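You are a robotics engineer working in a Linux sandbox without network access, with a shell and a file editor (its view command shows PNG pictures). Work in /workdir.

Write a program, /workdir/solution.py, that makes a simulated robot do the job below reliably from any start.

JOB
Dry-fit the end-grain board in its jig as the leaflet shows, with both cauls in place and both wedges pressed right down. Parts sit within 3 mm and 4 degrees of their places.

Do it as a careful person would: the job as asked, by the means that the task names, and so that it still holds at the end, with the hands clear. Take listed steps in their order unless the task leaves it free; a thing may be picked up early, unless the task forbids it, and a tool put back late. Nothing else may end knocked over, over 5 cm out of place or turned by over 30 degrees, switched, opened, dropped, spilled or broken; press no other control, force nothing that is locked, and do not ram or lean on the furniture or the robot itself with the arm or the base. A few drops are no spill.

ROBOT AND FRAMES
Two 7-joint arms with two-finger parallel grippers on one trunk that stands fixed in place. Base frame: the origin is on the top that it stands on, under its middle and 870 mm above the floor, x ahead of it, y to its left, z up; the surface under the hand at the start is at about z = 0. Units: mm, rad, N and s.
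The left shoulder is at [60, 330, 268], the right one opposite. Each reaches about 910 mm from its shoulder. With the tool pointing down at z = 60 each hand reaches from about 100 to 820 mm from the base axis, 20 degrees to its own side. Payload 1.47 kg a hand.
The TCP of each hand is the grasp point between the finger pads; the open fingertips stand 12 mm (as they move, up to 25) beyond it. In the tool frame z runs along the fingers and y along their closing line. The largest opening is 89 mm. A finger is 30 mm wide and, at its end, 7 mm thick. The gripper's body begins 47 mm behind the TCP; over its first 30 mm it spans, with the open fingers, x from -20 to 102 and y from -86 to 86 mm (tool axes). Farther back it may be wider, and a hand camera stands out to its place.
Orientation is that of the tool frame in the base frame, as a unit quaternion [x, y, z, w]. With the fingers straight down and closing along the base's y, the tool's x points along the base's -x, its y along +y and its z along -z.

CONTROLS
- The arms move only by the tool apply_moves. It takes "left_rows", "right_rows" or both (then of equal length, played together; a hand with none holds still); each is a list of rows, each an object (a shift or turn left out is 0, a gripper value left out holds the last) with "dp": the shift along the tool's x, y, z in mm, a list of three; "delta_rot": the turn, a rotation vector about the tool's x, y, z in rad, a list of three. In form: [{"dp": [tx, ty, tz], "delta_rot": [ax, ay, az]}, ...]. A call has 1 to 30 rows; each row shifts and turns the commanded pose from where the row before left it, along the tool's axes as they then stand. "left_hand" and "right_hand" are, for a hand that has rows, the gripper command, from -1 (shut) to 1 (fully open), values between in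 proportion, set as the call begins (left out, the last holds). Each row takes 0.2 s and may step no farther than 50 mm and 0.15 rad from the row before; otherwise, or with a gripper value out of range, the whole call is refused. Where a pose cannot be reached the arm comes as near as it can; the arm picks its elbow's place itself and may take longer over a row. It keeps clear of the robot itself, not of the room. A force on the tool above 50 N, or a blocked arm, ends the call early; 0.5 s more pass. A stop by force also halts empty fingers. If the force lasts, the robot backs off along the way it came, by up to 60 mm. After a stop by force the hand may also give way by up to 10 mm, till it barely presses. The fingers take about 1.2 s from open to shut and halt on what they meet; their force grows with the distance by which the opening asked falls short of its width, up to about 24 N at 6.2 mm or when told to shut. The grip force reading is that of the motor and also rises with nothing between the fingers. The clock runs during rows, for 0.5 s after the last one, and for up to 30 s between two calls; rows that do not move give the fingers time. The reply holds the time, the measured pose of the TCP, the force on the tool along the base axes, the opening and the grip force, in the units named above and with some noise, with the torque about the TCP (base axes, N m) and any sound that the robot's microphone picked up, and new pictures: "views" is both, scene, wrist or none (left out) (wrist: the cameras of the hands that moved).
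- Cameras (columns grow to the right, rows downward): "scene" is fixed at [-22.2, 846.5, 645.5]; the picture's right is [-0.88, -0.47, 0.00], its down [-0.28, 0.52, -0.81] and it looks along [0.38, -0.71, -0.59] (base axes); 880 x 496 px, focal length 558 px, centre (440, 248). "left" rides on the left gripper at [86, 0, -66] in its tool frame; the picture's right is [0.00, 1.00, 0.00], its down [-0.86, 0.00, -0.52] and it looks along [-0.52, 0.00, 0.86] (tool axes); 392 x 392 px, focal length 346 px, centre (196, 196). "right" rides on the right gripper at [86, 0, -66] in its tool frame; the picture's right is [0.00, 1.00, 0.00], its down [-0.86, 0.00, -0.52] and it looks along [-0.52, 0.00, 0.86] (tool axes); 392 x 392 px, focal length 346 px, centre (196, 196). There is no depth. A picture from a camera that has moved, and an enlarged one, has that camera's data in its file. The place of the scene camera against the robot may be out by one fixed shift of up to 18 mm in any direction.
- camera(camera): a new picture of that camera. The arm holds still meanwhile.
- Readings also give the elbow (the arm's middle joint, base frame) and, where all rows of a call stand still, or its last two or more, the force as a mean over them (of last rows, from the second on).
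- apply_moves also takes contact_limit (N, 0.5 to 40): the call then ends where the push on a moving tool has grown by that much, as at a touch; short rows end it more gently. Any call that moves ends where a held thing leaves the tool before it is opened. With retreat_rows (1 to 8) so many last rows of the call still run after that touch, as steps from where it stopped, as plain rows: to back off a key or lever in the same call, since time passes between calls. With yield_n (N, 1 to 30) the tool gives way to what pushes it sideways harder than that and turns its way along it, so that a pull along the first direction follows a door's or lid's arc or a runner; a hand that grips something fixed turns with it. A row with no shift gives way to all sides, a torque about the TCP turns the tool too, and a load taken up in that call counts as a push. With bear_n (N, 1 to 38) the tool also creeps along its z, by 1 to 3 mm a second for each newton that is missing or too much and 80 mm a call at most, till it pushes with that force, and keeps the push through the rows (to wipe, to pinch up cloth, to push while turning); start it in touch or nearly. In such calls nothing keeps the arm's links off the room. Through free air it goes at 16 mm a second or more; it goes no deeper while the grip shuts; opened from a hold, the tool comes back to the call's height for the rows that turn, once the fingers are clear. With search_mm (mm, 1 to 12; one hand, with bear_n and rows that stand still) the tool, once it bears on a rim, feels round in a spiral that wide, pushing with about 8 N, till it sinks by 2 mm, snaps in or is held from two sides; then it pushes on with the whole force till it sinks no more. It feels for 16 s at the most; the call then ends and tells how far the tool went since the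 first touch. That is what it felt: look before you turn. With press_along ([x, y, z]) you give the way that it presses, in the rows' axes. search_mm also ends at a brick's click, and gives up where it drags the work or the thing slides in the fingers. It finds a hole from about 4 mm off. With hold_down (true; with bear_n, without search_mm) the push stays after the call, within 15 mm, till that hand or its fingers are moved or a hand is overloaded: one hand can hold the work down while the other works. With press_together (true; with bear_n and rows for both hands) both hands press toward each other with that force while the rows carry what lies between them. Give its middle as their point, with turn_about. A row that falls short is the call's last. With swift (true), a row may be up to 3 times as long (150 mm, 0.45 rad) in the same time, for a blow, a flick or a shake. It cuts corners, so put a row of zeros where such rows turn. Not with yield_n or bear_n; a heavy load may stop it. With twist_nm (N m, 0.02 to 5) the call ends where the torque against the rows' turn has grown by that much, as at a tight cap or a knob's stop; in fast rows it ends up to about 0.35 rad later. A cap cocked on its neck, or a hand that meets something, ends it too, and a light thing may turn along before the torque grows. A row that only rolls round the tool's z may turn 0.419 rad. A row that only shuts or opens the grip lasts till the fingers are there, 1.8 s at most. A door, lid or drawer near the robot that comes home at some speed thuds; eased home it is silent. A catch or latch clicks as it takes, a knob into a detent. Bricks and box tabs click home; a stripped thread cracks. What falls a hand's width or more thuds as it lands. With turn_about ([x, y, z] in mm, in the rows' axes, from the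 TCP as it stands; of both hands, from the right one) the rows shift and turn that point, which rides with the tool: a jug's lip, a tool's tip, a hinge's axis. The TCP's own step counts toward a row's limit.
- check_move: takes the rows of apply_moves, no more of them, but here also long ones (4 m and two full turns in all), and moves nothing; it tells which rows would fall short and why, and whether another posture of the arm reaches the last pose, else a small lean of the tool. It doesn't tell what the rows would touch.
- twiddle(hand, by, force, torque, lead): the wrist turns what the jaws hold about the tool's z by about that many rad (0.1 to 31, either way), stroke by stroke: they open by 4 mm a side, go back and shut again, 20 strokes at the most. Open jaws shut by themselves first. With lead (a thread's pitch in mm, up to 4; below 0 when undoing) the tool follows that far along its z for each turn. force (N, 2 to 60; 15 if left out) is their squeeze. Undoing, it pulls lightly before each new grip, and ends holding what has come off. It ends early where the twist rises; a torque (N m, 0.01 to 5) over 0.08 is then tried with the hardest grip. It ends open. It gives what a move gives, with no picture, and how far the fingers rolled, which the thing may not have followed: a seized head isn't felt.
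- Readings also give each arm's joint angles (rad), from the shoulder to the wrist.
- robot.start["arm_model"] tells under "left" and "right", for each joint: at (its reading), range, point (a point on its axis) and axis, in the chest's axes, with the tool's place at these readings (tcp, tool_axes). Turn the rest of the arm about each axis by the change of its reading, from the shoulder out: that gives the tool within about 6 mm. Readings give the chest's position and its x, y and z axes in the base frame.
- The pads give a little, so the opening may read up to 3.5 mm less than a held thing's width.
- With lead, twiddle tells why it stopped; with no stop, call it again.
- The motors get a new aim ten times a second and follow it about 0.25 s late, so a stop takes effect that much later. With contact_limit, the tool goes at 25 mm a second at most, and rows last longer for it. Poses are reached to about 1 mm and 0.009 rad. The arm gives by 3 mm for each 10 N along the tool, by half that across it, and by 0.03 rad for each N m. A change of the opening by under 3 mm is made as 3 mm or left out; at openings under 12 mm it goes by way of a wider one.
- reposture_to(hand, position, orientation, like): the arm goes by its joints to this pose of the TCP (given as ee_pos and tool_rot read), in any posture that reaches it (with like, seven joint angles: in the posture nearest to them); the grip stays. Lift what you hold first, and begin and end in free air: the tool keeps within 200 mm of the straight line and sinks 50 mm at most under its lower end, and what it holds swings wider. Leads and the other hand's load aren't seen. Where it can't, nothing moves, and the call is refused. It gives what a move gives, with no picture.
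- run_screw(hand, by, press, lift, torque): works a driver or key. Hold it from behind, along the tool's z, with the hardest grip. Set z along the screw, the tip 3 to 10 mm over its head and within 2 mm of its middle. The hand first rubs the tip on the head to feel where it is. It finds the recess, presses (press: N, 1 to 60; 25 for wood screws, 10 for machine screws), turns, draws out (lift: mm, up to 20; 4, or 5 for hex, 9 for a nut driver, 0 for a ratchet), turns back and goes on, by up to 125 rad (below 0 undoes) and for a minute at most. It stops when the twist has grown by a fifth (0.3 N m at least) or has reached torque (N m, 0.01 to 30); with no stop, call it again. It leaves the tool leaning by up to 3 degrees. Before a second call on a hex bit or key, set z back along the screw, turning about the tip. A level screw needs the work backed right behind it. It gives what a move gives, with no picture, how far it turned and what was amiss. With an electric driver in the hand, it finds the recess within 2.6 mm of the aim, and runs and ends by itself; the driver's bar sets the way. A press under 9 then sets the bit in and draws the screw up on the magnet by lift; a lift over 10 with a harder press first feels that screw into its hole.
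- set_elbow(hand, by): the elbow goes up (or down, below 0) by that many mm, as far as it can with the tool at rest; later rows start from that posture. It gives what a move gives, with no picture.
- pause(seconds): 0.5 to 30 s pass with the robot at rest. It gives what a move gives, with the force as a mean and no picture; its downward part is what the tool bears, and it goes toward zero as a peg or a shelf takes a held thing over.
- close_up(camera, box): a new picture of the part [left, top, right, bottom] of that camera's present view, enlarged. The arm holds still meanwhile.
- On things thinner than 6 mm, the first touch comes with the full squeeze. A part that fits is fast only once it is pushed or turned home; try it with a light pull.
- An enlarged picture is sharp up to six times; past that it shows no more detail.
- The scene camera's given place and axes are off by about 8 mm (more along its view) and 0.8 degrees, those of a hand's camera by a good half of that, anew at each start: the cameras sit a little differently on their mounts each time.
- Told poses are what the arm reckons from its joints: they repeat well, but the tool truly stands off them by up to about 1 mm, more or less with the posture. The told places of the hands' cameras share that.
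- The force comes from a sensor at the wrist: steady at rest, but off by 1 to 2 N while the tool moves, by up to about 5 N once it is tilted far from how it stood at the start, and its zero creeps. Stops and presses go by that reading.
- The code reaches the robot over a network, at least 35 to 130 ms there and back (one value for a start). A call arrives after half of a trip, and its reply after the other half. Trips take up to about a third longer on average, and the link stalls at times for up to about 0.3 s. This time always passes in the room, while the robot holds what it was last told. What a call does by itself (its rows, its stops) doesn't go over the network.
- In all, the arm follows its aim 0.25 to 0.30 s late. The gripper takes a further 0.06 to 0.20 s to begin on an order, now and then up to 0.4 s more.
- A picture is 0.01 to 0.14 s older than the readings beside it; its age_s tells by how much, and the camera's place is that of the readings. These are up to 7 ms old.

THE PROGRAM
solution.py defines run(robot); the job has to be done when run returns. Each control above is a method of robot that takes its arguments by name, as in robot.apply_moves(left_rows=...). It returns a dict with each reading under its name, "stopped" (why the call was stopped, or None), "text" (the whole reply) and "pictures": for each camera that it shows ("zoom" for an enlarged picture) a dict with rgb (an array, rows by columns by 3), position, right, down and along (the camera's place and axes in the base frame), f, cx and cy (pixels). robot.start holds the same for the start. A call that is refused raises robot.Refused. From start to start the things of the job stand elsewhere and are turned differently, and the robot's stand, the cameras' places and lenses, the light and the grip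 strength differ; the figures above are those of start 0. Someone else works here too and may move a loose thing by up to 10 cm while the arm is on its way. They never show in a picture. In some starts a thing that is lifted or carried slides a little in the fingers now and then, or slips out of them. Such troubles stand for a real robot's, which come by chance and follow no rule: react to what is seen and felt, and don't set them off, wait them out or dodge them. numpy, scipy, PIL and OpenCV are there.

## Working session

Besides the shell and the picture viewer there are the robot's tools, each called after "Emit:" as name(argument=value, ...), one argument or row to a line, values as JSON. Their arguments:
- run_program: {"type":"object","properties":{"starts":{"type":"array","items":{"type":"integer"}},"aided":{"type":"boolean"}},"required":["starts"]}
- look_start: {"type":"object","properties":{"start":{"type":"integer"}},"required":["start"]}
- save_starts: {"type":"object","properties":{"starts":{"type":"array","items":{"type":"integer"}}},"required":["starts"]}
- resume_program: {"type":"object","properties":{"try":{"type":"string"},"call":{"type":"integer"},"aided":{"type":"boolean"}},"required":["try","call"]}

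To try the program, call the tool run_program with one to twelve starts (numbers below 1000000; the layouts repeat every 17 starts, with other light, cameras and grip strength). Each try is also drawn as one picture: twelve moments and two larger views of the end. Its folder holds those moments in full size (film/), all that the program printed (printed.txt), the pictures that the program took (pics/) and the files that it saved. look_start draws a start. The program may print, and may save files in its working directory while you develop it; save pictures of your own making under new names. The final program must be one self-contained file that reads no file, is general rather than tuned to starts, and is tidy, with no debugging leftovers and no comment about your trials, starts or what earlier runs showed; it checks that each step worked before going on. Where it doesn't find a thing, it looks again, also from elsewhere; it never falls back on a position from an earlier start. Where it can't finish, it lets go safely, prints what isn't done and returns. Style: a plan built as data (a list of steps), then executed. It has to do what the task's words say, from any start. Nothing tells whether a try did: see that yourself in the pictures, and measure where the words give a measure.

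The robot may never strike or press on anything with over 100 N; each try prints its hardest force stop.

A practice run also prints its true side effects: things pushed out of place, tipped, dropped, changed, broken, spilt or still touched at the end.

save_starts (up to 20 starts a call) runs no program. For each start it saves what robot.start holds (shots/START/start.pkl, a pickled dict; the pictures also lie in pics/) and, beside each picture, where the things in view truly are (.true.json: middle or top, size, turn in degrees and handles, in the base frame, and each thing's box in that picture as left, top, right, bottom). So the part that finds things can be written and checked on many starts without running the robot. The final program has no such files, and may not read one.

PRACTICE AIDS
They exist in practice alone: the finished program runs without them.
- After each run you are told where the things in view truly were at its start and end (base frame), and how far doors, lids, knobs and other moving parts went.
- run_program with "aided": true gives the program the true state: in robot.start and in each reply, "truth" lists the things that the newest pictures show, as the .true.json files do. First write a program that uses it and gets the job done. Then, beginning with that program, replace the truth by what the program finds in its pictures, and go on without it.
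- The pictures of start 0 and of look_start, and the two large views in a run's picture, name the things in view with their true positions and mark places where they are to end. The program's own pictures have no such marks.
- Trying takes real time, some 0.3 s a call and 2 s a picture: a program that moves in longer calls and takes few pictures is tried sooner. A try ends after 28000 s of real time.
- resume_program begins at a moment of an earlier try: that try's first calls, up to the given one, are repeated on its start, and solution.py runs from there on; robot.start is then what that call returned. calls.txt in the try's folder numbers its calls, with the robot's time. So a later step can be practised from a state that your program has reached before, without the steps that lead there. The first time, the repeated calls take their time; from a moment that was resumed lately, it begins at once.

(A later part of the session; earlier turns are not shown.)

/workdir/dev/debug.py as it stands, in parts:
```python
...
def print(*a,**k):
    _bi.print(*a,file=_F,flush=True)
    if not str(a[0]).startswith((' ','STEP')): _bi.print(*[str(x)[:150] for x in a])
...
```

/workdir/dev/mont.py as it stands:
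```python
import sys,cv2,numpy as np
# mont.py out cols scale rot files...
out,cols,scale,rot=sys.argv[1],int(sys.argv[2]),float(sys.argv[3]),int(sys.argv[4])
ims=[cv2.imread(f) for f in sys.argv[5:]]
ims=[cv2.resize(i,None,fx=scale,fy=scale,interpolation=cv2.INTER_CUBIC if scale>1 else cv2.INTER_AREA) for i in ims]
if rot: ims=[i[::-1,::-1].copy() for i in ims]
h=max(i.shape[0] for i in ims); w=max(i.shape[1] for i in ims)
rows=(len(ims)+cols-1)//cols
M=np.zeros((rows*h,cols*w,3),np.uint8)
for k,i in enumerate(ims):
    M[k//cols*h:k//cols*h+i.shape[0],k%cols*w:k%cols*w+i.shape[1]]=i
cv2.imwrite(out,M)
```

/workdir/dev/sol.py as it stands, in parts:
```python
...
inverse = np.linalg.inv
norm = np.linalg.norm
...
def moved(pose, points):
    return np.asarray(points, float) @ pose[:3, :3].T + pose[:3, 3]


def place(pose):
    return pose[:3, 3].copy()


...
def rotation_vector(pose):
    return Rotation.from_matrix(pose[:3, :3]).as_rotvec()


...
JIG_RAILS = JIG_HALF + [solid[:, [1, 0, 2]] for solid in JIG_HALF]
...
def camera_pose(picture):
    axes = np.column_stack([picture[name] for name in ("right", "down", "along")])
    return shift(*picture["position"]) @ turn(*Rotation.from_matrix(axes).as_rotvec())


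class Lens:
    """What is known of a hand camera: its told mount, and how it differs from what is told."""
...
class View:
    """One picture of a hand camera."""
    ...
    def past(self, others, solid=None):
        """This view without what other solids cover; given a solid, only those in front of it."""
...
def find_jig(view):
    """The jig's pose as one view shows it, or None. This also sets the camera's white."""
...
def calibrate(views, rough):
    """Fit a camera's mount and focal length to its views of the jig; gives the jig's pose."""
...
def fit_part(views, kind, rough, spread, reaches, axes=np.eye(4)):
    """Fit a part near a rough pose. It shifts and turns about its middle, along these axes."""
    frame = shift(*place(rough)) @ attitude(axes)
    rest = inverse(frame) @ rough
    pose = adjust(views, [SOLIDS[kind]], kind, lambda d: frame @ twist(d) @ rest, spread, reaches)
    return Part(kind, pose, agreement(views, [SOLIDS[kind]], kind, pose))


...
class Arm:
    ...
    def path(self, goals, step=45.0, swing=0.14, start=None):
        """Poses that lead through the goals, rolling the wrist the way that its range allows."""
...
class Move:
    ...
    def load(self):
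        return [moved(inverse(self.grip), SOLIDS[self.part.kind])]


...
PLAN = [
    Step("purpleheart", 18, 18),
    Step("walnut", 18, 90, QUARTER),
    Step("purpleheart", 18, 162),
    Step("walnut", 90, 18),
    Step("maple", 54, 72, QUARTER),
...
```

Emit:
run_program(
  starts=[522,523,524,525,526,7311,20488,45679,123456,314159,654321,987650],
  aided=false,
)

```text
start 522: the program ran to its end; ended at 933 s after 523 calls; force stops 0; side effects: none; picture: runs/023_start522/film.png
truly, at the start (base frame, mm): purpleheart end-grain block middle [205.0, 272.0, 23.0], turned -19.0 degrees; walnut end-grain block middle [407.0, 484.0, 23.0], turned 101.0 degrees; purpleheart end-grain block middle [204.0, -119.0, 23.0], turned 70.0 degrees; walnut end-grain block middle [278.0, 462.0, 23.0], turned -79.0 degrees; cherry end-grain block middle [270.0, 332.0, 23.0], turned -89.0 degrees; padauk end-grain block middle [404.0, 391.0, 23.0], turned 2.0 degrees; cherry end-grain block middle [244.0, -196.0, 23.0], turned 93.0 degrees; walnut end-grain block middle [410.0, 278.0, 23.0], turned -89.0 degrees; purpleheart end-grain block middle [271.0, 247.0, 23.0], turned -89.0 degrees; walnut end-grain block middle [340.0, 277.0, 23.0], turned -89.0 degrees; purpleheart end-grain block middle [187.0, -339.0, 23.0], turned -161.0 degrees; taped caul middle [370.0, -255.0, 22.0], turned -90.0 degrees; clamping wedge middle [290.0, -195.0, 32.0], turned 180.0 degrees; taped caul middle [449.0, -216.0, 22.0], turned 111.0 degrees; clamping wedge middle [290.0, -305.0, 32.0], turned 180.0 degrees; leaflet middle [572.0, 100.0, 133.0], turned -90.0 degrees
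truly, at the end (base frame, mm): purpleheart end-grain block middle [255.0, 140.0, 34.0], turned -90.0 degrees; walnut end-grain block middle [327.0, 140.0, 34.0], turned 0.0 degrees; purpleheart end-grain block middle [399.0, -4.0, 34.0], turned 0.0 degrees; walnut end-grain block middle [399.0, 68.0, 34.0], turned 90.0 degrees; maple end-grain block middle [291.0, 50.0, 34.0], turned 90.0 degrees; cherry end-grain block middle [309.0, 104.0, 34.0], turned 0.0 degrees; padauk end-grain block middle [327.0, 68.0, 34.0], turned 0.0 degrees; cherry end-grain block middle [345.0, 32.0, 34.0], turned 180.0 degrees; maple end-grain block middle [363.0, 86.0, 34.0], turned -90.0 degrees; walnut end-grain block middle [255.0, 68.0, 34.0], turned -90.0 degrees; purpleheart end-grain block middle [399.0, 140.0, 34.0], turned 0.0 degrees; walnut end-grain block middle [327.0, -4.0, 34.0], turned 0.0 degrees; purpleheart end-grain block middle [255.0, -4.0, 34.0], turned 0.0 degrees; taped caul middle [327.0, -30.0, 33.0], turned 180.0 degrees; clamping wedge middle [211.0, 69.0, 43.0], turned 180.0 degrees; taped caul middle [229.0, 68.0, 33.0], turned -90.0 degrees
The board is dry-fitted, with both cauls in place and both wedges down.

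start 523: the program ran to its end; ended at 1057 s after 563 calls; force stops 0; side effects: none; picture: runs/023_start523/film.png
truly, at the start (base frame, mm): purpleheart end-grain block middle [191.0, 248.0, 23.0], turned 116.0 degrees; walnut end-grain block middle [407.0, 424.0, 23.0], turned -85.0 degrees; purpleheart end-grain block middle [304.0, -126.0, 23.0], turned -104.0 degrees; walnut end-grain block middle [337.0, 419.0, 23.0], turned -85.0 degrees; maple end-grain block middle [266.0, 431.0, 23.0], turned -85.0 degrees; cherry end-grain block middle [274.0, 329.0, 23.0], turned -85.0 degrees; cherry end-grain block middle [180.0, -179.0, 23.0], turned 4.0 degrees; maple end-grain block middle [203.0, 338.0, 23.0], turned -85.0 degrees; walnut end-grain block middle [418.0, 285.0, 23.0], turned -85.0 degrees; purpleheart end-grain block middle [291.0, 237.0, 23.0], turned 9.0 degrees; walnut end-grain block middle [348.0, 279.0, 23.0], turned -85.0 degrees; purpleheart end-grain block middle [216.0, -343.0, 23.0], turned -9.0 degrees; taped caul middle [353.0, -250.0, 22.0], turned -89.0 degrees; clamping wedge middle [257.0, -227.0, 32.0], turned -147.0 degrees; taped caul middle [432.0, -251.0, 22.0], turned -92.0 degrees; clamping wedge middle [283.0, -347.0, 32.0], turned 74.0 degrees
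truly, at the end (base frame, mm): purpleheart end-grain block middle [255.0, 140.0, 34.0], turned 90.0 degrees; walnut end-grain block middle [327.0, -4.0, 34.0], turned -180.0 degrees; purpleheart end-grain block middle [399.0, -4.0, 34.0], turned -180.0 degrees; walnut end-grain block middle [327.0, 140.0, 34.0], turned 180.0 degrees; maple end-grain block middle [363.0, 86.0, 34.0], turned 90.0 degrees; cherry end-grain block middle [309.0, 104.0, 34.0], turned 0.0 degrees; padauk end-grain block middle [327.0, 68.0, 34.0], turned 90.0 degrees; cherry end-grain block middle [345.0, 32.0, 34.0], turned 0.0 degrees; maple end-grain block middle [291.0, 50.0, 34.0], turned -90.0 degrees; walnut end-grain block middle [255.0, 68.0, 34.0], turned -90.0 degrees; purpleheart end-grain block middle [399.0, 140.0, 34.0], turned 0.0 degrees; walnut end-grain block middle [399.0, 68.0, 34.0], turned -90.0 degrees; purpleheart end-grain block middle [255.0, -4.0, 34.0], turned -180.0 degrees; taped caul middle [327.0, -30.0, 33.0], turned -180.0 degrees; clamping wedge middle [328.0, -48.0, 43.0], turned -90.0 degrees; taped caul middle [229.0, 68.0, 33.0], turned -90.0 degrees
Looking again: stopped in row 8 (left hand): the held thing left the tool; the commanded pose is now the measured one
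The board is dry-fitted, with both cauls in place and both wedges down.

start 524: the program ran to its end; ended at 934 s after 528 calls; force stops 0; side effects: none; picture: runs/023_start524/film.png
truly, at the start (base frame, mm): purpleheart end-grain block middle [184.0, 29.0, 23.0], turned 3.0 degrees; walnut end-grain block middle [437.0, 295.0, 23.0], turned 155.0 degrees; purpleheart end-grain block middle [315.0, -322.0, 23.0], turned -73.0 degrees; walnut end-grain block middle [349.0, 240.0, 23.0], turned -89.0 degrees; maple end-grain block middle [191.0, 187.0, 23.0], turned -118.0 degrees; cherry end-grain block middle [280.0, 154.0, 23.0], turned -89.0 degrees; padauk end-grain block middle [184.0, 275.0, 23.0], turned -16.0 degrees; cherry end-grain block middle [200.0, -432.0, 23.0], turned -30.0 degrees; maple end-grain block middle [192.0, 109.0, 23.0], turned 9.0 degrees; walnut end-grain block middle [421.0, 102.0, 23.0], turned -89.0 degrees; purpleheart end-grain block middle [282.0, 69.0, 23.0], turned -89.0 degrees; walnut end-grain block middle [351.0, 100.0, 23.0], turned -89.0 degrees; taped caul middle [370.0, -455.0, 22.0], turned -90.0 degrees; clamping wedge middle [248.0, -364.0, 32.0], turned -121.0 degrees; taped caul middle [425.0, -455.0, 22.0], turned -90.0 degrees; clamping wedge middle [260.0, -513.0, 32.0], turned 179.0 degrees
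truly, at the end (base frame, mm): purpleheart end-grain block middle [399.0, -204.0, 34.0], turned 0.0 degrees; walnut end-grain block middle [255.0, -132.0, 34.0], turned 90.0 degrees; purpleheart end-grain block middle [255.0, -60.0, 34.0], turned 0.0 degrees; walnut end-grain block middle [327.0, -60.0, 34.0], turned 0.0 degrees; maple end-grain block middle [363.0, -114.0, 34.0], turned -90.0 degrees; cherry end-grain block middle [309.0, -96.0, 34.0], turned 0.0 degrees; padauk end-grain block middle [327.0, -132.0, 34.0], turned -90.0 degrees; cherry end-grain block middle [345.0, -168.0, 34.0], turned 0.0 degrees; maple end-grain block middle [291.0, -150.0, 34.0], turned -90.0 degrees; walnut end-grain block middle [327.0, -204.0, 34.0], turned 0.0 degrees; purpleheart end-grain block middle [399.0, -60.0, 34.0], turned -90.0 degrees; walnut end-grain block middle [399.0, -132.0, 34.0], turned -90.0 degrees; purpleheart end-grain block middle [255.0, -204.0, 34.0], turned -90.0 degrees; taped caul middle [328.0, -230.0, 33.0], turned 0.0 degrees; clamping wedge middle [211.0, -132.0, 43.0], turned -180.0 degrees; taped caul middle [229.0, -134.0, 33.0], turned 90.0 degrees
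The board is dry-fitted, with both cauls in place and both wedges down.

start 525: the program ran to its end; ended at 1060 s after 633 calls; force stops 0; side effects: none; picture: runs/023_start525/film.png
truly, at the start (base frame, mm): purpleheart end-grain block middle [205.0, 149.0, 23.0], turned -90.0 degrees; walnut end-grain block middle [416.0, 318.0, 23.0], turned -90.0 degrees; purpleheart end-grain block middle [213.0, -216.0, 23.0], turned -76.0 degrees; walnut end-grain block middle [346.0, 318.0, 23.0], turned -90.0 degrees; maple end-grain block middle [276.0, 336.0, 23.0], turned -90.0 degrees; cherry end-grain block middle [276.0, 249.0, 23.0], turned -174.0 degrees; cherry end-grain block middle [210.0, -335.0, 23.0], turned -90.0 degrees; maple end-grain block middle [205.0, 249.0, 23.0], turned -90.0 degrees; walnut end-grain block middle [415.0, 178.0, 23.0], turned -90.0 degrees; purpleheart end-grain block middle [267.0, 123.0, 23.0], turned -153.0 degrees; walnut end-grain block middle [345.0, 178.0, 23.0], turned -90.0 degrees; purpleheart end-grain block middle [291.0, -461.0, 23.0], turned -16.0 degrees; taped caul middle [371.0, -355.0, 22.0], turned -90.0 degrees; clamping wedge middle [290.0, -295.0, 32.0], turned 180.0 degrees; taped caul middle [425.0, -355.0, 22.0], turned -90.0 degrees; clamping wedge middle [337.0, -375.0, 19.0], turned 1.0 degrees
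truly, at the end (base frame, mm): purpleheart end-grain block middle [399.0, -104.0, 34.0], turned -90.0 degrees; walnut end-grain block middle [327.0, -104.0, 34.0], turned 0.0 degrees; purpleheart end-grain block middle [255.0, -105.0, 34.0], turned 0.0 degrees; walnut end-grain block middle [255.0, -32.0, 34.0], turned -90.0 degrees; maple end-grain block middle [363.0, -14.0, 34.0], turned -90.0 degrees; cherry end-grain block middle [309.0, 4.0, 34.0], turned -180.0 degrees; padauk end-grain block middle [327.0, -32.0, 34.0], turned 0.0 degrees; cherry end-grain block middle [345.0, -68.0, 34.0], turned 0.0 degrees; maple end-grain block middle [291.0, -50.0, 34.0], turned -90.0 degrees; walnut end-grain block middle [399.0, -32.0, 34.0], turned -90.0 degrees; purpleheart end-grain block middle [399.0, 40.0, 34.0], turned -90.0 degrees; walnut end-grain block middle [327.0, 40.0, 34.0], turned 0.0 degrees; purpleheart end-grain block middle [255.0, 40.0, 34.0], turned 90.0 degrees; taped caul middle [229.0, -34.0, 33.0], turned -90.0 degrees; clamping wedge middle [328.0, -148.0, 43.0], turned -90.0 degrees; taped caul middle [328.0, -130.0, 33.0], turned 0.0 degrees
Looking again: something is in the way of the fingers at the walnut
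Looking again: stopped in row 10 (left hand): the held thing left the tool; the commanded pose is now the measured one
Looking again: the right arm fell short
The board is dry-fitted, with both cauls in place and both wedges down.

start 526: the program ran to its end; ended at 1077 s after 598 calls; force stops 0; side effects: none; picture: runs/023_start526/film.png
truly, at the start (base frame, mm): purpleheart end-grain block middle [212.0, 215.0, 23.0], turned -88.0 degrees; walnut end-grain block middle [416.0, 393.0, 23.0], turned -88.0 degrees; purpleheart end-grain block middle [297.0, -314.0, 23.0], turned 27.0 degrees; walnut end-grain block middle [338.0, 435.0, 23.0], turned -94.0 degrees; maple end-grain block middle [271.0, 428.0, 23.0], turned -109.0 degrees; cherry end-grain block middle [279.0, 302.0, 23.0], turned -88.0 degrees; padauk end-grain block middle [176.0, 363.0, 23.0], turned 94.0 degrees; cherry end-grain block middle [186.0, -210.0, 23.0], turned -21.0 degrees; maple end-grain block middle [203.0, 283.0, 23.0], turned -7.0 degrees; walnut end-grain block middle [421.0, 253.0, 23.0], turned -88.0 degrees; purpleheart end-grain block middle [282.0, 218.0, 23.0], turned -88.0 degrees; walnut end-grain block middle [351.0, 250.0, 23.0], turned -88.0 degrees; purpleheart end-grain block middle [199.0, -351.0, 23.0], turned -128.0 degrees; taped caul middle [370.0, -305.0, 22.0], turned -90.0 degrees; clamping wedge middle [219.0, -278.0, 32.0], turned -86.0 degrees; taped caul middle [425.0, -305.0, 22.0], turned -90.0 degrees
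truly, at the end (base frame, mm): purpleheart end-grain block middle [255.0, 90.0, 34.0], turned 180.0 degrees; walnut end-grain block middle [255.0, 18.0, 34.0], turned 90.0 degrees; purpleheart end-grain block middle [399.0, -54.0, 34.0], turned 0.0 degrees; walnut end-grain block middle [399.0, 18.0, 34.0], turned 90.0 degrees; maple end-grain block middle [363.0, 36.0, 34.0], turned 90.0 degrees; cherry end-grain block middle [309.0, 54.0, 34.0], turned 180.0 degrees; padauk end-grain block middle [327.0, 18.0, 34.0], turned 0.0 degrees; cherry end-grain block middle [345.0, -18.0, 34.0], turned 0.0 degrees; maple end-grain block middle [291.0, 0.0, 34.0], turned -90.0 degrees; walnut end-grain block middle [327.0, -54.0, 34.0], turned 0.0 degrees; purpleheart end-grain block middle [399.0, 90.0, 34.0], turned -90.0 degrees; walnut end-grain block middle [327.0, 90.0, 34.0], turned 0.0 degrees; purpleheart end-grain block middle [255.0, -54.0, 34.0], turned 90.0 degrees; taped caul middle [229.0, 16.0, 33.0], turned -90.0 degrees; clamping wedge middle [211.0, 19.0, 43.0], turned 180.0 degrees; taped caul middle [326.0, -80.0, 33.0], turned -180.0 degrees
Looking again: stopped in row 9 (right hand): the held thing left the tool; the commanded pose is now the measured one
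The board is dry-fitted, with both cauls in place and both wedges down.

start 7311: the program ran to its end; ended at 904 s after 503 calls; force stops 0; side effects: none; picture: runs/023_start7311/film.png
truly, at the start (base frame, mm): purpleheart end-grain block middle [180.0, 74.0, 23.0], turned 25.0 degrees; walnut end-grain block middle [440.0, 335.0, 23.0], turned 15.0 degrees; purpleheart end-grain block middle [179.0, -266.0, 23.0], turned -166.0 degrees; walnut end-grain block middle [350.0, 275.0, 23.0], turned -90.0 degrees; maple end-grain block middle [280.0, 293.0, 23.0], turned -90.0 degrees; cherry end-grain block middle [280.0, 190.0, 23.0], turned -90.0 degrees; padauk end-grain block middle [433.0, 258.0, 23.0], turned -45.0 degrees; cherry end-grain block middle [207.0, -395.0, 23.0], turned -127.0 degrees; maple end-grain block middle [211.0, 150.0, 23.0], turned 121.0 degrees; walnut end-grain block middle [397.0, 189.0, 23.0], turned 1.0 degrees; purpleheart end-grain block middle [280.0, 105.0, 23.0], turned -90.0 degrees; walnut end-grain block middle [193.0, 261.0, 23.0], turned -139.0 degrees; purpleheart end-grain block middle [211.0, -468.0, 23.0], turned -87.0 degrees; taped caul middle [368.0, -394.0, 22.0], turned -87.0 degrees; clamping wedge middle [308.0, -301.0, 32.0], turned -114.0 degrees; taped caul middle [423.0, -391.0, 22.0], turned -87.0 degrees
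truly, at the end (base frame, mm): purpleheart end-grain block middle [399.0, -154.0, 34.0], turned 0.0 degrees; walnut end-grain block middle [327.0, -10.0, 34.0], turned 0.0 degrees; purpleheart end-grain block middle [255.0, -154.0, 34.0], turned 180.0 degrees; walnut end-grain block middle [399.0, -82.0, 34.0], turned -90.0 degrees; maple end-grain block middle [291.0, -100.0, 34.0], turned -90.0 degrees; cherry end-grain block middle [309.0, -46.0, 34.0], turned 0.0 degrees; padauk end-grain block middle [327.0, -82.0, 34.0], turned 180.0 degrees; cherry end-grain block middle [345.0, -118.0, 34.0], turned 0.0 degrees; maple end-grain block middle [363.0, -64.0, 34.0], turned 90.0 degrees; walnut end-grain block middle [327.0, -154.0, 34.0], turned 180.0 degrees; purpleheart end-grain block middle [399.0, -10.0, 34.0], turned -90.0 degrees; walnut end-grain block middle [255.0, -82.0, 34.0], turned 90.0 degrees; purpleheart end-grain block middle [255.0, -10.0, 34.0], turned 90.0 degrees; taped caul middle [326.0, -180.0, 33.0], turned 0.0 degrees; clamping wedge middle [211.0, -82.0, 43.0], turned -180.0 degrees; taped caul middle [229.0, -83.0, 33.0], turned 90.0 degrees
The board is dry-fitted, with both cauls in place and both wedges down.

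start 20488: the program ran to its end; ended at 971 s after 519 calls; force stops 0; side effects: none; picture: runs/023_start20488/film.png
truly, at the start (base frame, mm): purpleheart end-grain block middle [185.0, 105.0, 23.0], turned 48.0 degrees; walnut end-grain block middle [442.0, 341.0, 23.0], turned 29.0 degrees; purpleheart end-grain block middle [224.0, -279.0, 23.0], turned 31.0 degrees; walnut end-grain block middle [422.0, 258.0, 23.0], turned 7.0 degrees; maple end-grain block middle [310.0, 271.0, 23.0], turned 155.0 degrees; cherry end-grain block middle [280.0, 190.0, 23.0], turned -90.0 degrees; padauk end-grain block middle [210.0, 247.0, 23.0], turned 127.0 degrees; cherry end-grain block middle [191.0, -419.0, 23.0], turned 129.0 degrees; maple end-grain block middle [203.0, 168.0, 23.0], turned 8.0 degrees; walnut end-grain block middle [420.0, 135.0, 23.0], turned -90.0 degrees; purpleheart end-grain block middle [280.0, 105.0, 23.0], turned -90.0 degrees; walnut end-grain block middle [350.0, 135.0, 23.0], turned -90.0 degrees; purpleheart end-grain block middle [416.0, -267.0, 23.0], turned 40.0 degrees; taped caul middle [363.0, -395.0, 22.0], turned -88.0 degrees; clamping wedge middle [302.0, -277.0, 32.0], turned -5.0 degrees; taped caul middle [417.0, -392.0, 22.0], turned -88.0 degrees
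truly, at the end (base frame, mm): purpleheart end-grain block middle [399.0, -154.0, 34.0], turned 0.0 degrees; walnut end-grain block middle [255.0, -82.0, 34.0], turned -90.0 degrees; purpleheart end-grain block middle [255.0, -154.0, 34.0], turned 0.0 degrees; walnut end-grain block middle [327.0, -154.0, 34.0], turned 0.0 degrees; maple end-grain block middle [363.0, -64.0, 34.0], turned 90.0 degrees; cherry end-grain block middle [309.0, -46.0, 34.0], turned 0.0 degrees; padauk end-grain block middle [327.0, -82.0, 34.0], turned 90.0 degrees; cherry end-grain block middle [345.0, -118.0, 34.0], turned 180.0 degrees; maple end-grain block middle [291.0, -100.0, 34.0], turned -90.0 degrees; walnut end-grain block middle [399.0, -82.0, 34.0], turned -90.0 degrees; purpleheart end-grain block middle [399.0, -10.0, 34.0], turned -90.0 degrees; walnut end-grain block middle [327.0, -10.0, 34.0], turned 0.0 degrees; purpleheart end-grain block middle [255.0, -10.0, 34.0], turned -180.0 degrees; taped caul middle [326.0, -180.0, 33.0], turned 0.0 degrees; clamping wedge middle [211.0, -82.0, 43.0], turned -180.0 degrees; taped caul middle [229.0, -84.0, 33.0], turned 90.0 degrees
The board is dry-fitted, with both cauls in place and both wedges down.

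start 45679: the program ran to its end; ended at 1263 s after 708 calls; force stops 0; side effects: none; picture: runs/023_start45679/film.png
truly, at the start (base frame, mm): purpleheart end-grain block middle [427.0, 372.0, 23.0], turned 92.0 degrees; walnut end-grain block middle [428.0, 468.0, 23.0], turned 111.0 degrees; purpleheart end-grain block middle [270.0, -117.0, 23.0], turned -49.0 degrees; walnut end-grain block middle [346.0, 430.0, 23.0], turned -97.0 degrees; maple end-grain block middle [279.0, 457.0, 23.0], turned -97.0 degrees; cherry end-grain block middle [266.0, 355.0, 23.0], turned -97.0 degrees; padauk end-grain block middle [212.0, 483.0, 23.0], turned -97.0 degrees; cherry end-grain block middle [210.0, -235.0, 23.0], turned -90.0 degrees; maple end-grain block middle [189.0, 413.0, 23.0], turned -154.0 degrees; walnut end-grain block middle [398.0, 283.0, 23.0], turned -97.0 degrees; purpleheart end-grain block middle [256.0, 270.0, 23.0], turned -97.0 degrees; walnut end-grain block middle [329.0, 291.0, 23.0], turned -97.0 degrees; purpleheart end-grain block middle [247.0, -348.0, 23.0], turned 136.0 degrees; taped caul middle [370.0, -255.0, 22.0], turned -90.0 degrees; clamping wedge middle [296.0, -215.0, 32.0], turned 1.0 degrees; taped caul middle [426.0, -279.0, 22.0], turned -90.0 degrees
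truly, at the end (base frame, mm): purpleheart end-grain block middle [399.0, 140.0, 34.0], turned 0.0 degrees; walnut end-grain block middle [255.0, 68.0, 34.0], turned -90.0 degrees; purpleheart end-grain block middle [399.0, -4.0, 34.0], turned -90.0 degrees; walnut end-grain block middle [399.0, 68.0, 34.0], turned 90.0 degrees; maple end-grain block middle [363.0, 86.0, 34.0], turned 90.0 degrees; cherry end-grain block middle [309.0, 104.0, 34.0], turned 0.0 degrees; padauk end-grain block middle [327.0, 68.0, 34.0], turned -180.0 degrees; cherry end-grain block middle [345.0, 32.0, 34.0], turned 180.0 degrees; maple end-grain block middle [291.0, 50.0, 34.0], turned 90.0 degrees; walnut end-grain block middle [327.0, 140.0, 34.0], turned 0.0 degrees; purpleheart end-grain block middle [255.0, 140.0, 34.0], turned 0.0 degrees; walnut end-grain block middle [327.0, -4.0, 34.0], turned 0.0 degrees; purpleheart end-grain block middle [255.0, -4.0, 34.0], turned 180.0 degrees; taped caul middle [327.0, -30.0, 33.0], turned -180.0 degrees; clamping wedge middle [328.0, -48.0, 43.0], turned -90.0 degrees; taped caul middle [229.0, 68.0, 33.0], turned -90.0 degrees
Looking again: stopped in row 13 (left hand): the held thing left the tool; the commanded pose is now the measured one
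Looking again: stopped in row 19 (left hand): the held thing left the tool; the commanded pose is now the measured one
Looking again: stopped in row 12 (right hand): the held thing left the tool; the commanded pose is now the measured one
Looking again: stopped in row 10 (right hand): the held thing left the tool; the commanded pose is now the measured one
Looking again: something is in the way of the fingers at the caul
Looking again: something is in the way of the fingers at the caul
The board is dry-fitted, with both cauls in place and both wedges down.

start 123456: the program ran to its end; ended at 1522 s after 826 calls; force stops 0; side effects: none; picture: runs/023_start123456/film.png
truly, at the start (base frame, mm): purpleheart end-grain block middle [206.0, 199.0, 23.0], turned -155.0 degrees; walnut end-grain block middle [418.0, 314.0, 23.0], turned -94.0 degrees; purpleheart end-grain block middle [247.0, -221.0, 23.0], turned 61.0 degrees; walnut end-grain block middle [348.0, 318.0, 23.0], turned -94.0 degrees; maple end-grain block middle [273.0, 377.0, 23.0], turned 90.0 degrees; cherry end-grain block middle [273.0, 238.0, 23.0], turned -94.0 degrees; padauk end-grain block middle [211.0, 363.0, 23.0], turned -94.0 degrees; cherry end-grain block middle [230.0, -313.0, 23.0], turned -67.0 degrees; maple end-grain block middle [193.0, 283.0, 23.0], turned -95.0 degrees; walnut end-grain block middle [409.0, 174.0, 23.0], turned -94.0 degrees; purpleheart end-grain block middle [278.0, 128.0, 23.0], turned 44.0 degrees; walnut end-grain block middle [339.0, 178.0, 23.0], turned -94.0 degrees; purpleheart end-grain block middle [214.0, -409.0, 23.0], turned 98.0 degrees; taped caul middle [369.0, -319.0, 22.0], turned -94.0 degrees; clamping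 wedge middle [291.0, -280.0, 32.0], turned 177.0 degrees; taped caul middle [422.0, -347.0, 22.0], turned -93.0 degrees
truly, at the end (base frame, mm): purpleheart end-grain block middle [255.0, 40.0, 34.0], turned 180.0 degrees; walnut end-grain block middle [327.0, -104.0, 34.0], turned 180.0 degrees; purpleheart end-grain block middle [399.0, -104.0, 34.0], turned 90.0 degrees; walnut end-grain block middle [255.0, -32.0, 34.0], turned 90.0 degrees; maple end-grain block middle [363.0, -14.0, 34.0], turned 90.0 degrees; cherry end-grain block middle [309.0, 4.0, 34.0], turned 0.0 degrees; padauk end-grain block middle [327.0, -32.0, 34.0], turned 180.0 degrees; cherry end-grain block middle [345.0, -68.0, 34.0], turned 180.0 degrees; maple end-grain block middle [291.0, -50.0, 34.0], turned 90.0 degrees; walnut end-grain block middle [327.0, 40.0, 34.0], turned 0.0 degrees; purpleheart end-grain block middle [399.0, 40.0, 34.0], turned 0.0 degrees; walnut end-grain block middle [399.0, -32.0, 34.0], turned -90.0 degrees; purpleheart end-grain block middle [255.0, -104.0, 34.0], turned 90.0 degrees; taped caul middle [229.0, -31.0, 33.0], turned -90.0 degrees; clamping wedge middle [326.0, -148.0, 43.0], turned -90.0 degrees; taped caul middle [327.0, -130.0, 33.0], turned 0.0 degrees
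Looking again: stopped in row 4 (right hand): the held thing left the tool; the commanded pose is now the measured one
Looking again: stopped in row 10 (right hand): the held thing left the tool; the commanded pose is now the measured one
Looking again: the caul could not be gripped as it lay
Looking again: the caul could not be gripped as it lay
Looking again: the caul is not where it was seen
Looking again: the caul is not where it was seen
Looking again: a move was refused (row 25 steps farther than a row can; nothing moved)
The board is dry-fitted, with both cauls in place and both wedges down.

start 314159: the program ran to its end; ended at 1006 s after 568 calls; force stops 0; side effects: none; picture: runs/023_start314159/film.png
truly, at the start (base frame, mm): purpleheart end-grain block middle [212.0, 215.0, 23.0], turned -88.0 degrees; walnut end-grain block middle [416.0, 393.0, 23.0], turned -88.0 degrees; purpleheart end-grain block middle [297.0, -314.0, 23.0], turned 27.0 degrees; walnut end-grain block middle [338.0, 435.0, 23.0], turned -94.0 degrees; maple end-grain block middle [271.0, 428.0, 23.0], turned -109.0 degrees; cherry end-grain block middle [279.0, 302.0, 23.0], turned -88.0 degrees; padauk end-grain block middle [176.0, 363.0, 23.0], turned 94.0 degrees; cherry end-grain block middle [186.0, -210.0, 23.0], turned -21.0 degrees; maple end-grain block middle [203.0, 283.0, 23.0], turned -7.0 degrees; walnut end-grain block middle [421.0, 253.0, 23.0], turned -88.0 degrees; purpleheart end-grain block middle [282.0, 218.0, 23.0], turned -88.0 degrees; walnut end-grain block middle [351.0, 250.0, 23.0], turned -88.0 degrees; purpleheart end-grain block middle [199.0, -351.0, 23.0], turned -128.0 degrees; taped caul middle [370.0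, -305.0, 22.0], turned -90.0 degrees; clamping wedge middle [219.0, -278.0, 32.0], turned -86.0 degrees; taped caul middle [425.0, -305.0, 22.0], turned -90.0 degrees
truly, at the end (base frame, mm): purpleheart end-grain block middle [255.0, 90.0, 34.0], turned 180.0 degrees; walnut end-grain block middle [255.0, 18.0, 34.0], turned 90.0 degrees; purpleheart end-grain block middle [399.0, -54.0, 34.0], turned 0.0 degrees; walnut end-grain block middle [399.0, 18.0, 34.0], turned 90.0 degrees; maple end-grain block middle [363.0, 36.0, 34.0], turned 90.0 degrees; cherry end-grain block middle [309.0, 54.0, 34.0], turned 0.0 degrees; padauk end-grain block middle [327.0, 18.0, 34.0], turned 0.0 degrees; cherry end-grain block middle [345.0, -18.0, 34.0], turned 0.0 degrees; maple end-grain block middle [291.0, 0.0, 34.0], turned -90.0 degrees; walnut end-grain block middle [327.0, -54.0, 34.0], turned 0.0 degrees; purpleheart end-grain block middle [399.0, 90.0, 34.0], turned -90.0 degrees; walnut end-grain block middle [327.0, 90.0, 34.0], turned 0.0 degrees; purpleheart end-grain block middle [255.0, -54.0, 34.0], turned 90.0 degrees; taped caul middle [229.0, 16.0, 33.0], turned -90.0 degrees; clamping wedge middle [211.0, 19.0, 43.0], turned -180.0 degrees; taped caul middle [326.0, -80.0, 33.0], turned -180.0 degrees
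Looking again: something is in the way of the purpleheart
The board is dry-fitted, with both cauls in place and both wedges down.

start 654321: the program ran to its end; ended at 970 s after 522 calls; force stops 0; side effects: none; picture: runs/023_start654321/film.png
truly, at the start (base frame, mm): purpleheart end-grain block middle [214.0, 47.0, 23.0], turned -89.0 degrees; walnut end-grain block middle [442.0, 203.0, 23.0], turned -152.0 degrees; purpleheart end-grain block middle [249.0, -422.0, 23.0], turned 52.0 degrees; walnut end-grain block middle [352.0, 219.0, 23.0], turned -89.0 degrees; maple end-grain block middle [281.0, 236.0, 23.0], turned -89.0 degrees; cherry end-grain block middle [283.0, 133.0, 23.0], turned -89.0 degrees; padauk end-grain block middle [228.0, 274.0, 23.0], turned 5.0 degrees; cherry end-grain block middle [381.0, -335.0, 23.0], turned 175.0 degrees; maple end-grain block middle [192.0, 144.0, 23.0], turned 171.0 degrees; walnut end-grain block middle [424.0, 80.0, 23.0], turned -89.0 degrees; purpleheart end-grain block middle [284.0, 48.0, 23.0], turned -89.0 degrees; walnut end-grain block middle [354.0, 79.0, 23.0], turned -89.0 degrees; purpleheart end-grain block middle [229.0, -543.0, 23.0], turned 145.0 degrees; taped caul middle [370.0, -455.0, 22.0], turned -90.0 degrees; clamping wedge middle [303.0, -318.0, 32.0], turned -154.0 degrees; taped caul middle [425.0, -455.0, 22.0], turned -90.0 degrees
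truly, at the end (base frame, mm): purpleheart end-grain block middle [399.0, -204.0, 34.0], turned -90.0 degrees; walnut end-grain block middle [327.0, -204.0, 34.0], turned -180.0 degrees; purpleheart end-grain block middle [255.0, -204.0, 34.0], turned 90.0 degrees; walnut end-grain block middle [327.0, -60.0, 34.0], turned 0.0 degrees; maple end-grain block middle [363.0, -114.0, 34.0], turned -90.0 degrees; cherry end-grain block middle [309.0, -96.0, 34.0], turned 0.0 degrees; padauk end-grain block middle [327.0, -132.0, 34.0], turned -90.0 degrees; cherry end-grain block middle [345.0, -168.0, 34.0], turned 180.0 degrees; maple end-grain block middle [291.0, -150.0, 34.0], turned 90.0 degrees; walnut end-grain block middle [255.0, -132.0, 34.0], turned -90.0 degrees; purpleheart end-grain block middle [399.0, -60.0, 34.0], turned -90.0 degrees; walnut end-grain block middle [399.0, -132.0, 34.0], turned -90.0 degrees; purpleheart end-grain block middle [255.0, -60.0, 34.0], turned -90.0 degrees; taped caul middle [327.0, -230.0, 33.0], turned 0.0 degrees; clamping wedge middle [211.0, -131.0, 43.0], turned -180.0 degrees; taped caul middle [229.0, -132.0, 33.0], turned 90.0 degrees
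The board is dry-fitted, with both cauls in place and both wedges down.

start 987650: the program ran to its end; ended at 875 s after 490 calls; force stops 0; side effects: none; picture: runs/023_start987650/film.png
truly, at the start (base frame, mm): purpleheart end-grain block middle [180.0, 74.0, 23.0], turned 25.0 degrees; walnut end-grain block middle [440.0, 335.0, 23.0], turned 15.0 degrees; purpleheart end-grain block middle [179.0, -266.0, 23.0], turned -166.0 degrees; walnut end-grain block middle [350.0, 275.0, 23.0], turned -90.0 degrees; maple end-grain block middle [280.0, 293.0, 23.0], turned -90.0 degrees; cherry end-grain block middle [280.0, 190.0, 23.0], turned -90.0 degrees; padauk end-grain block middle [433.0, 258.0, 23.0], turned -45.0 degrees; cherry end-grain block middle [207.0, -395.0, 23.0], turned -127.0 degrees; maple end-grain block middle [211.0, 150.0, 23.0], turned 121.0 degrees; walnut end-grain block middle [397.0, 189.0, 23.0], turned 1.0 degrees; purpleheart end-grain block middle [280.0, 105.0, 23.0], turned -90.0 degrees; walnut end-grain block middle [193.0, 261.0, 23.0], turned -139.0 degrees; purpleheart end-grain block middle [211.0, -468.0, 23.0], turned -87.0 degrees; taped caul middle [368.0, -394.0, 22.0], turned -87.0 degrees; clamping wedge middle [308.0, -301.0, 32.0], turned -114.0 degrees; taped caul middle [423.0, -391.0, 22.0], turned -87.0 degrees
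truly, at the end (base frame, mm): purpleheart end-grain block middle [399.0, -154.0, 34.0], turned 0.0 degrees; walnut end-grain block middle [327.0, -10.0, 34.0], turned 0.0 degrees; purpleheart end-grain block middle [255.0, -154.0, 34.0], turned 180.0 degrees; walnut end-grain block middle [399.0, -82.0, 34.0], turned -90.0 degrees; maple end-grain block middle [291.0, -100.0, 34.0], turned -90.0 degrees; cherry end-grain block middle [309.0, -46.0, 34.0], turned 0.0 degrees; padauk end-grain block middle [327.0, -82.0, 34.0], turned 180.0 degrees; cherry end-grain block middle [345.0, -118.0, 34.0], turned 0.0 degrees; maple end-grain block middle [363.0, -64.0, 34.0], turned 90.0 degrees; walnut end-grain block middle [327.0, -154.0, 34.0], turned 180.0 degrees; purpleheart end-grain block middle [399.0, -10.0, 34.0], turned -90.0 degrees; walnut end-grain block middle [255.0, -82.0, 34.0], turned 90.0 degrees; purpleheart end-grain block middle [255.0, -10.0, 34.0], turned 90.0 degrees; taped caul middle [325.0, -180.0, 33.0], turned 0.0 degrees; clamping wedge middle [211.0, -82.0, 43.0], turned -180.0 degrees; taped caul middle [229.0, -82.0, 33.0], turned 90.0 degrees
The board is dry-fitted, with both cauls in place and both wedges down.
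```

```bash
cd /workdir
cat > dev/measure.py <<'E'
# measure the final poses of wedges/cauls/corner block from the last pictures of unaided tries
import sys,glob,json,os; sys.path.insert(0,'dev')
from sol import *
from PIL import Image
cv2.setNumThreads(1)
np.set_printoptions(suppress=True,linewidth=200,precision=1)
YS={0:158,1:8,2:58,3:8,4:58,5:8,6:58,7:108,8:-42,9:158,10:58,11:108,12:158,13:158,14:-42,15:58,16:108}
def pic(f): return dict(json.load(open(f[:-4]+'.json')),rgb=np.array(Image.open(f).convert('RGB')))
mount=camera_pose(dict(position=[86,0,-66],right=[0,1,0],down=[-.856,0,-.517],along=[-.517,0,.856]))
last=[]
for d in sorted(glob.glob('runs/'+sys.argv[1]+'_*'),key=lambda d:int(d.split('start')[1])):
    n=int(d.split('start')[1])
    fs=sorted([f for f in glob.glob(d+'/pics/*_right.png') if '/000_' not in f],key=lambda f:int(os.path.basename(f).split('_')[0]))
    lens=Lens(mount); V=[View(pic(f),lens,88.8) for f in fs[:5]]
    jig=calibrate(V,find_jig(V[0]))
    high=[f for f in fs[-8:] if json.load(open(f[:-4]+'.json'))['position'][2]>250][-3:]
    W=[View(pic(f),lens,88.8) for f in high]; last.append(high[-2])
    out=[]
    for s in PLAN[12:]:
        others=[*moved(jig,JIG_RAILS),*(moved(jig,o.solid) for o in PLAN if o is not s)]
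        p=fit_part([v.past(others,moved(jig,s.solid)) for v in W],s.kind,jig@s.pose,(4,4,5 if s.kind=='wedge' else 0,0,0,.06),(7,5,3,2))
        e=place(inverse(jig)@p.pose)-place(s.pose)
        out.append(f"{s.kind[:4]} {e[0]:+.1f},{e[1]:+.1f},{e[2]:+.1f} {math.degrees(norm(rotation_vector(inverse(jig@s.pose)@p.pose))):.1f}d")
    print(n,' | '.join(out))
os.system('python3 dev/mont.py /tmp/end.png 4 0.8 0 '+' '.join(last))
E
export OMP_NUM_THREADS=1 OPENBLAS_NUM_THREADS=1; python3 dev/measure.py 022; python3 dev/measure.py 023
```

```text
510 purp -1.2,-1.9,+0.0 0.3d | caul -0.3,-0.3,+0.0 0.2d | caul -0.8,-1.1,+0.0 0.3d | wedg -1.3,+0.3,+0.3 0.2d | wedg +0.8,-0.9,-1.4 0.4d
511 purp -1.2,-1.6,+0.0 0.4d | caul -0.8,-0.4,+0.0 0.3d | caul -0.8,-0.7,+0.0 0.2d | wedg -0.2,+0.6,-0.5 0.6d | wedg +1.0,-1.0,-0.2 0.8d
512 purp -0.5,-2.0,+0.0 2.0d | caul -1.5,-0.3,+0.0 0.0d | caul -0.0,-1.1,+0.0 0.0d | wedg -0.8,+0.6,-0.9 0.8d | wedg +2.0,+0.8,-1.4 0.5d
513 purp -1.2,-1.2,+0.0 0.3d | caul +0.2,+0.3,+0.0 0.6d | caul +0.1,-1.0,+0.0 0.4d | wedg -0.5,+1.0,-0.7 0.7d | wedg +1.0,+0.7,-0.2 0.6d
514 purp -1.7,-1.3,+0.0 0.4d | caul -2.0,-0.2,+0.0 0.6d | caul -0.6,-0.9,+0.0 0.5d | wedg -1.3,+0.7,+0.0 0.8d | wedg +0.2,-1.0,+0.2 0.7d
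515 purp -1.2,-1.4,+0.0 0.0d | caul +0.2,+0.1,+0.0 0.2d | caul -0.3,+0.5,+0.0 0.3d | wedg -0.8,+0.1,+0.6 0.5d | wedg +1.2,-0.0,-0.4 0.7d
516 purp -0.3,-1.8,+0.0 0.3d | caul -0.3,-0.9,+0.0 0.1d | caul +0.5,-0.4,+0.0 0.2d | wedg -0.7,-0.2,+0.5 1.0d | wedg +1.3,-0.6,-0.8 0.3d
517 purp -0.9,-1.7,+0.0 0.3d | caul +0.5,-0.3,+0.0 0.8d | caul -0.1,-1.6,+0.0 0.2d | wedg +0.0,+0.7,-0.2 1.0d | wedg +0.9,-1.6,+0.1 0.3d
518 purp -1.5,-0.8,+0.0 0.0d | caul +0.5,+0.2,+0.0 0.2d | caul -1.2,+1.1,+0.0 0.1d | wedg -1.0,+0.8,+0.5 0.2d | wedg +0.0,-0.6,-0.3 0.5d
519 purp -0.9,-1.7,+0.0 0.4d | caul -0.1,-0.2,+0.0 0.6d | caul -0.6,-1.4,+0.0 0.2d | wedg -1.4,+0.7,-0.2 0.9d | wedg +0.8,-0.1,-0.6 0.3d
520 purp -0.7,-1.4,+0.0 0.2d | caul +0.6,+0.0,+0.0 0.0d | caul +0.3,+0.2,+0.0 0.3d | wedg -0.5,+0.5,+1.0 0.8d | wedg +1.3,-0.0,-0.2 0.5d
521 purp -1.2,-1.5,+0.0 0.3d | caul -0.6,-0.1,+0.0 0.5d | caul -0.5,-0.9,+0.0 0.1d | wedg -0.2,+0.2,+0.2 0.9d | wedg +0.7,-0.4,-0.1 0.6d
522 purp +0.1,-2.2,+0.0 0.5d | caul -0.4,-0.7,+0.0 0.1d | caul +0.9,-1.4,+0.0 0.2d | wedg +0.8,-0.2,+0.4 1.6d | wedg +1.7,-2.0,+0.6 0.6d
523 purp -0.6,-1.7,+0.0 0.4d | caul -0.7,-0.2,+0.0 0.4d | caul -0.0,-0.7,+0.0 0.1d | wedg -0.7,+0.8,-0.3 0.5d | wedg +1.1,-0.8,-0.8 0.5d
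524 purp -1.8,-0.9,+0.0 0.1d | caul -1.7,+0.0,+0.0 0.2d | caul +0.0,+1.4,+0.0 1.3d | wedg -1.3,+0.9,-0.4 0.4d | wedg +0.6,+0.1,-1.0 0.8d
525 purp -1.3,-0.6,+0.0 0.3d | caul -1.1,+0.5,+0.0 0.1d | caul -0.6,+0.6,+0.0 0.0d | wedg -1.6,+1.1,+0.0 0.6d | wedg +0.9,-0.6,-0.1 1.3d
526 purp -0.4,-0.9,+0.0 0.2d | caul +1.0,+0.3,+0.0 0.1d | caul +0.6,+1.6,+0.0 0.4d | wedg -0.4,+1.3,-0.7 1.1d | wedg +1.3,-1.1,+0.0 0.5d
7311 purp -1.4,-1.4,+0.0 0.0d | caul -0.3,+0.0,+0.0 0.4d | caul -1.1,+0.5,+0.0 0.3d | wedg -1.0,+0.5,-0.3 0.8d | wedg +0.1,-0.3,-0.4 0.7d
20488 purp -1.3,-1.8,+0.0 0.1d | caul +0.8,-0.4,+0.0 0.4d | caul -0.1,+0.6,+0.0 0.2d | wedg -0.1,+0.3,-0.2 0.9d | wedg +0.8,-0.3,-0.4 0.5d
45679 purp -0.6,-2.0,+0.0 0.5d | caul +0.0,-0.3,+0.0 0.2d | caul +0.2,-0.6,+0.0 0.1d | wedg -1.2,+1.0,-0.9 0.7d | wedg +1.5,-0.6,-1.3 0.6d
123456 purp -0.7,-1.5,+0.0 0.1d | caul -0.1,-0.1,+0.0 0.7d | caul +0.1,-1.6,+0.0 0.1d | wedg +0.7,+1.2,-0.9 0.9d | wedg +1.4,+0.8,-0.7 0.4d
314159 purp -0.2,-1.3,+0.0 0.0d | caul +1.4,-0.3,+0.0 0.1d | caul +0.8,+0.5,+0.0 0.2d | wedg +0.2,+0.2,+0.2 0.7d | wedg +1.5,-1.8,+0.3 0.7d
654321 purp -1.2,-1.2,+0.0 0.3d | caul -0.7,+0.1,+0.0 0.3d | caul -0.9,-0.4,+0.0 0.2d | wedg -1.6,+0.7,+0.3 0.4d | wedg +0.4,-0.7,-0.6 0.4d
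987650 purp -1.5,-1.4,-0.0 0.0d | caul +1.2,-0.1,-0.0 0.7d | caul -0.8,-0.5,-0.0 0.2d | wedg -0.4,+0.7,-0.6 0.5d | wedg +0.5,-0.3,-0.1 0.7d
```

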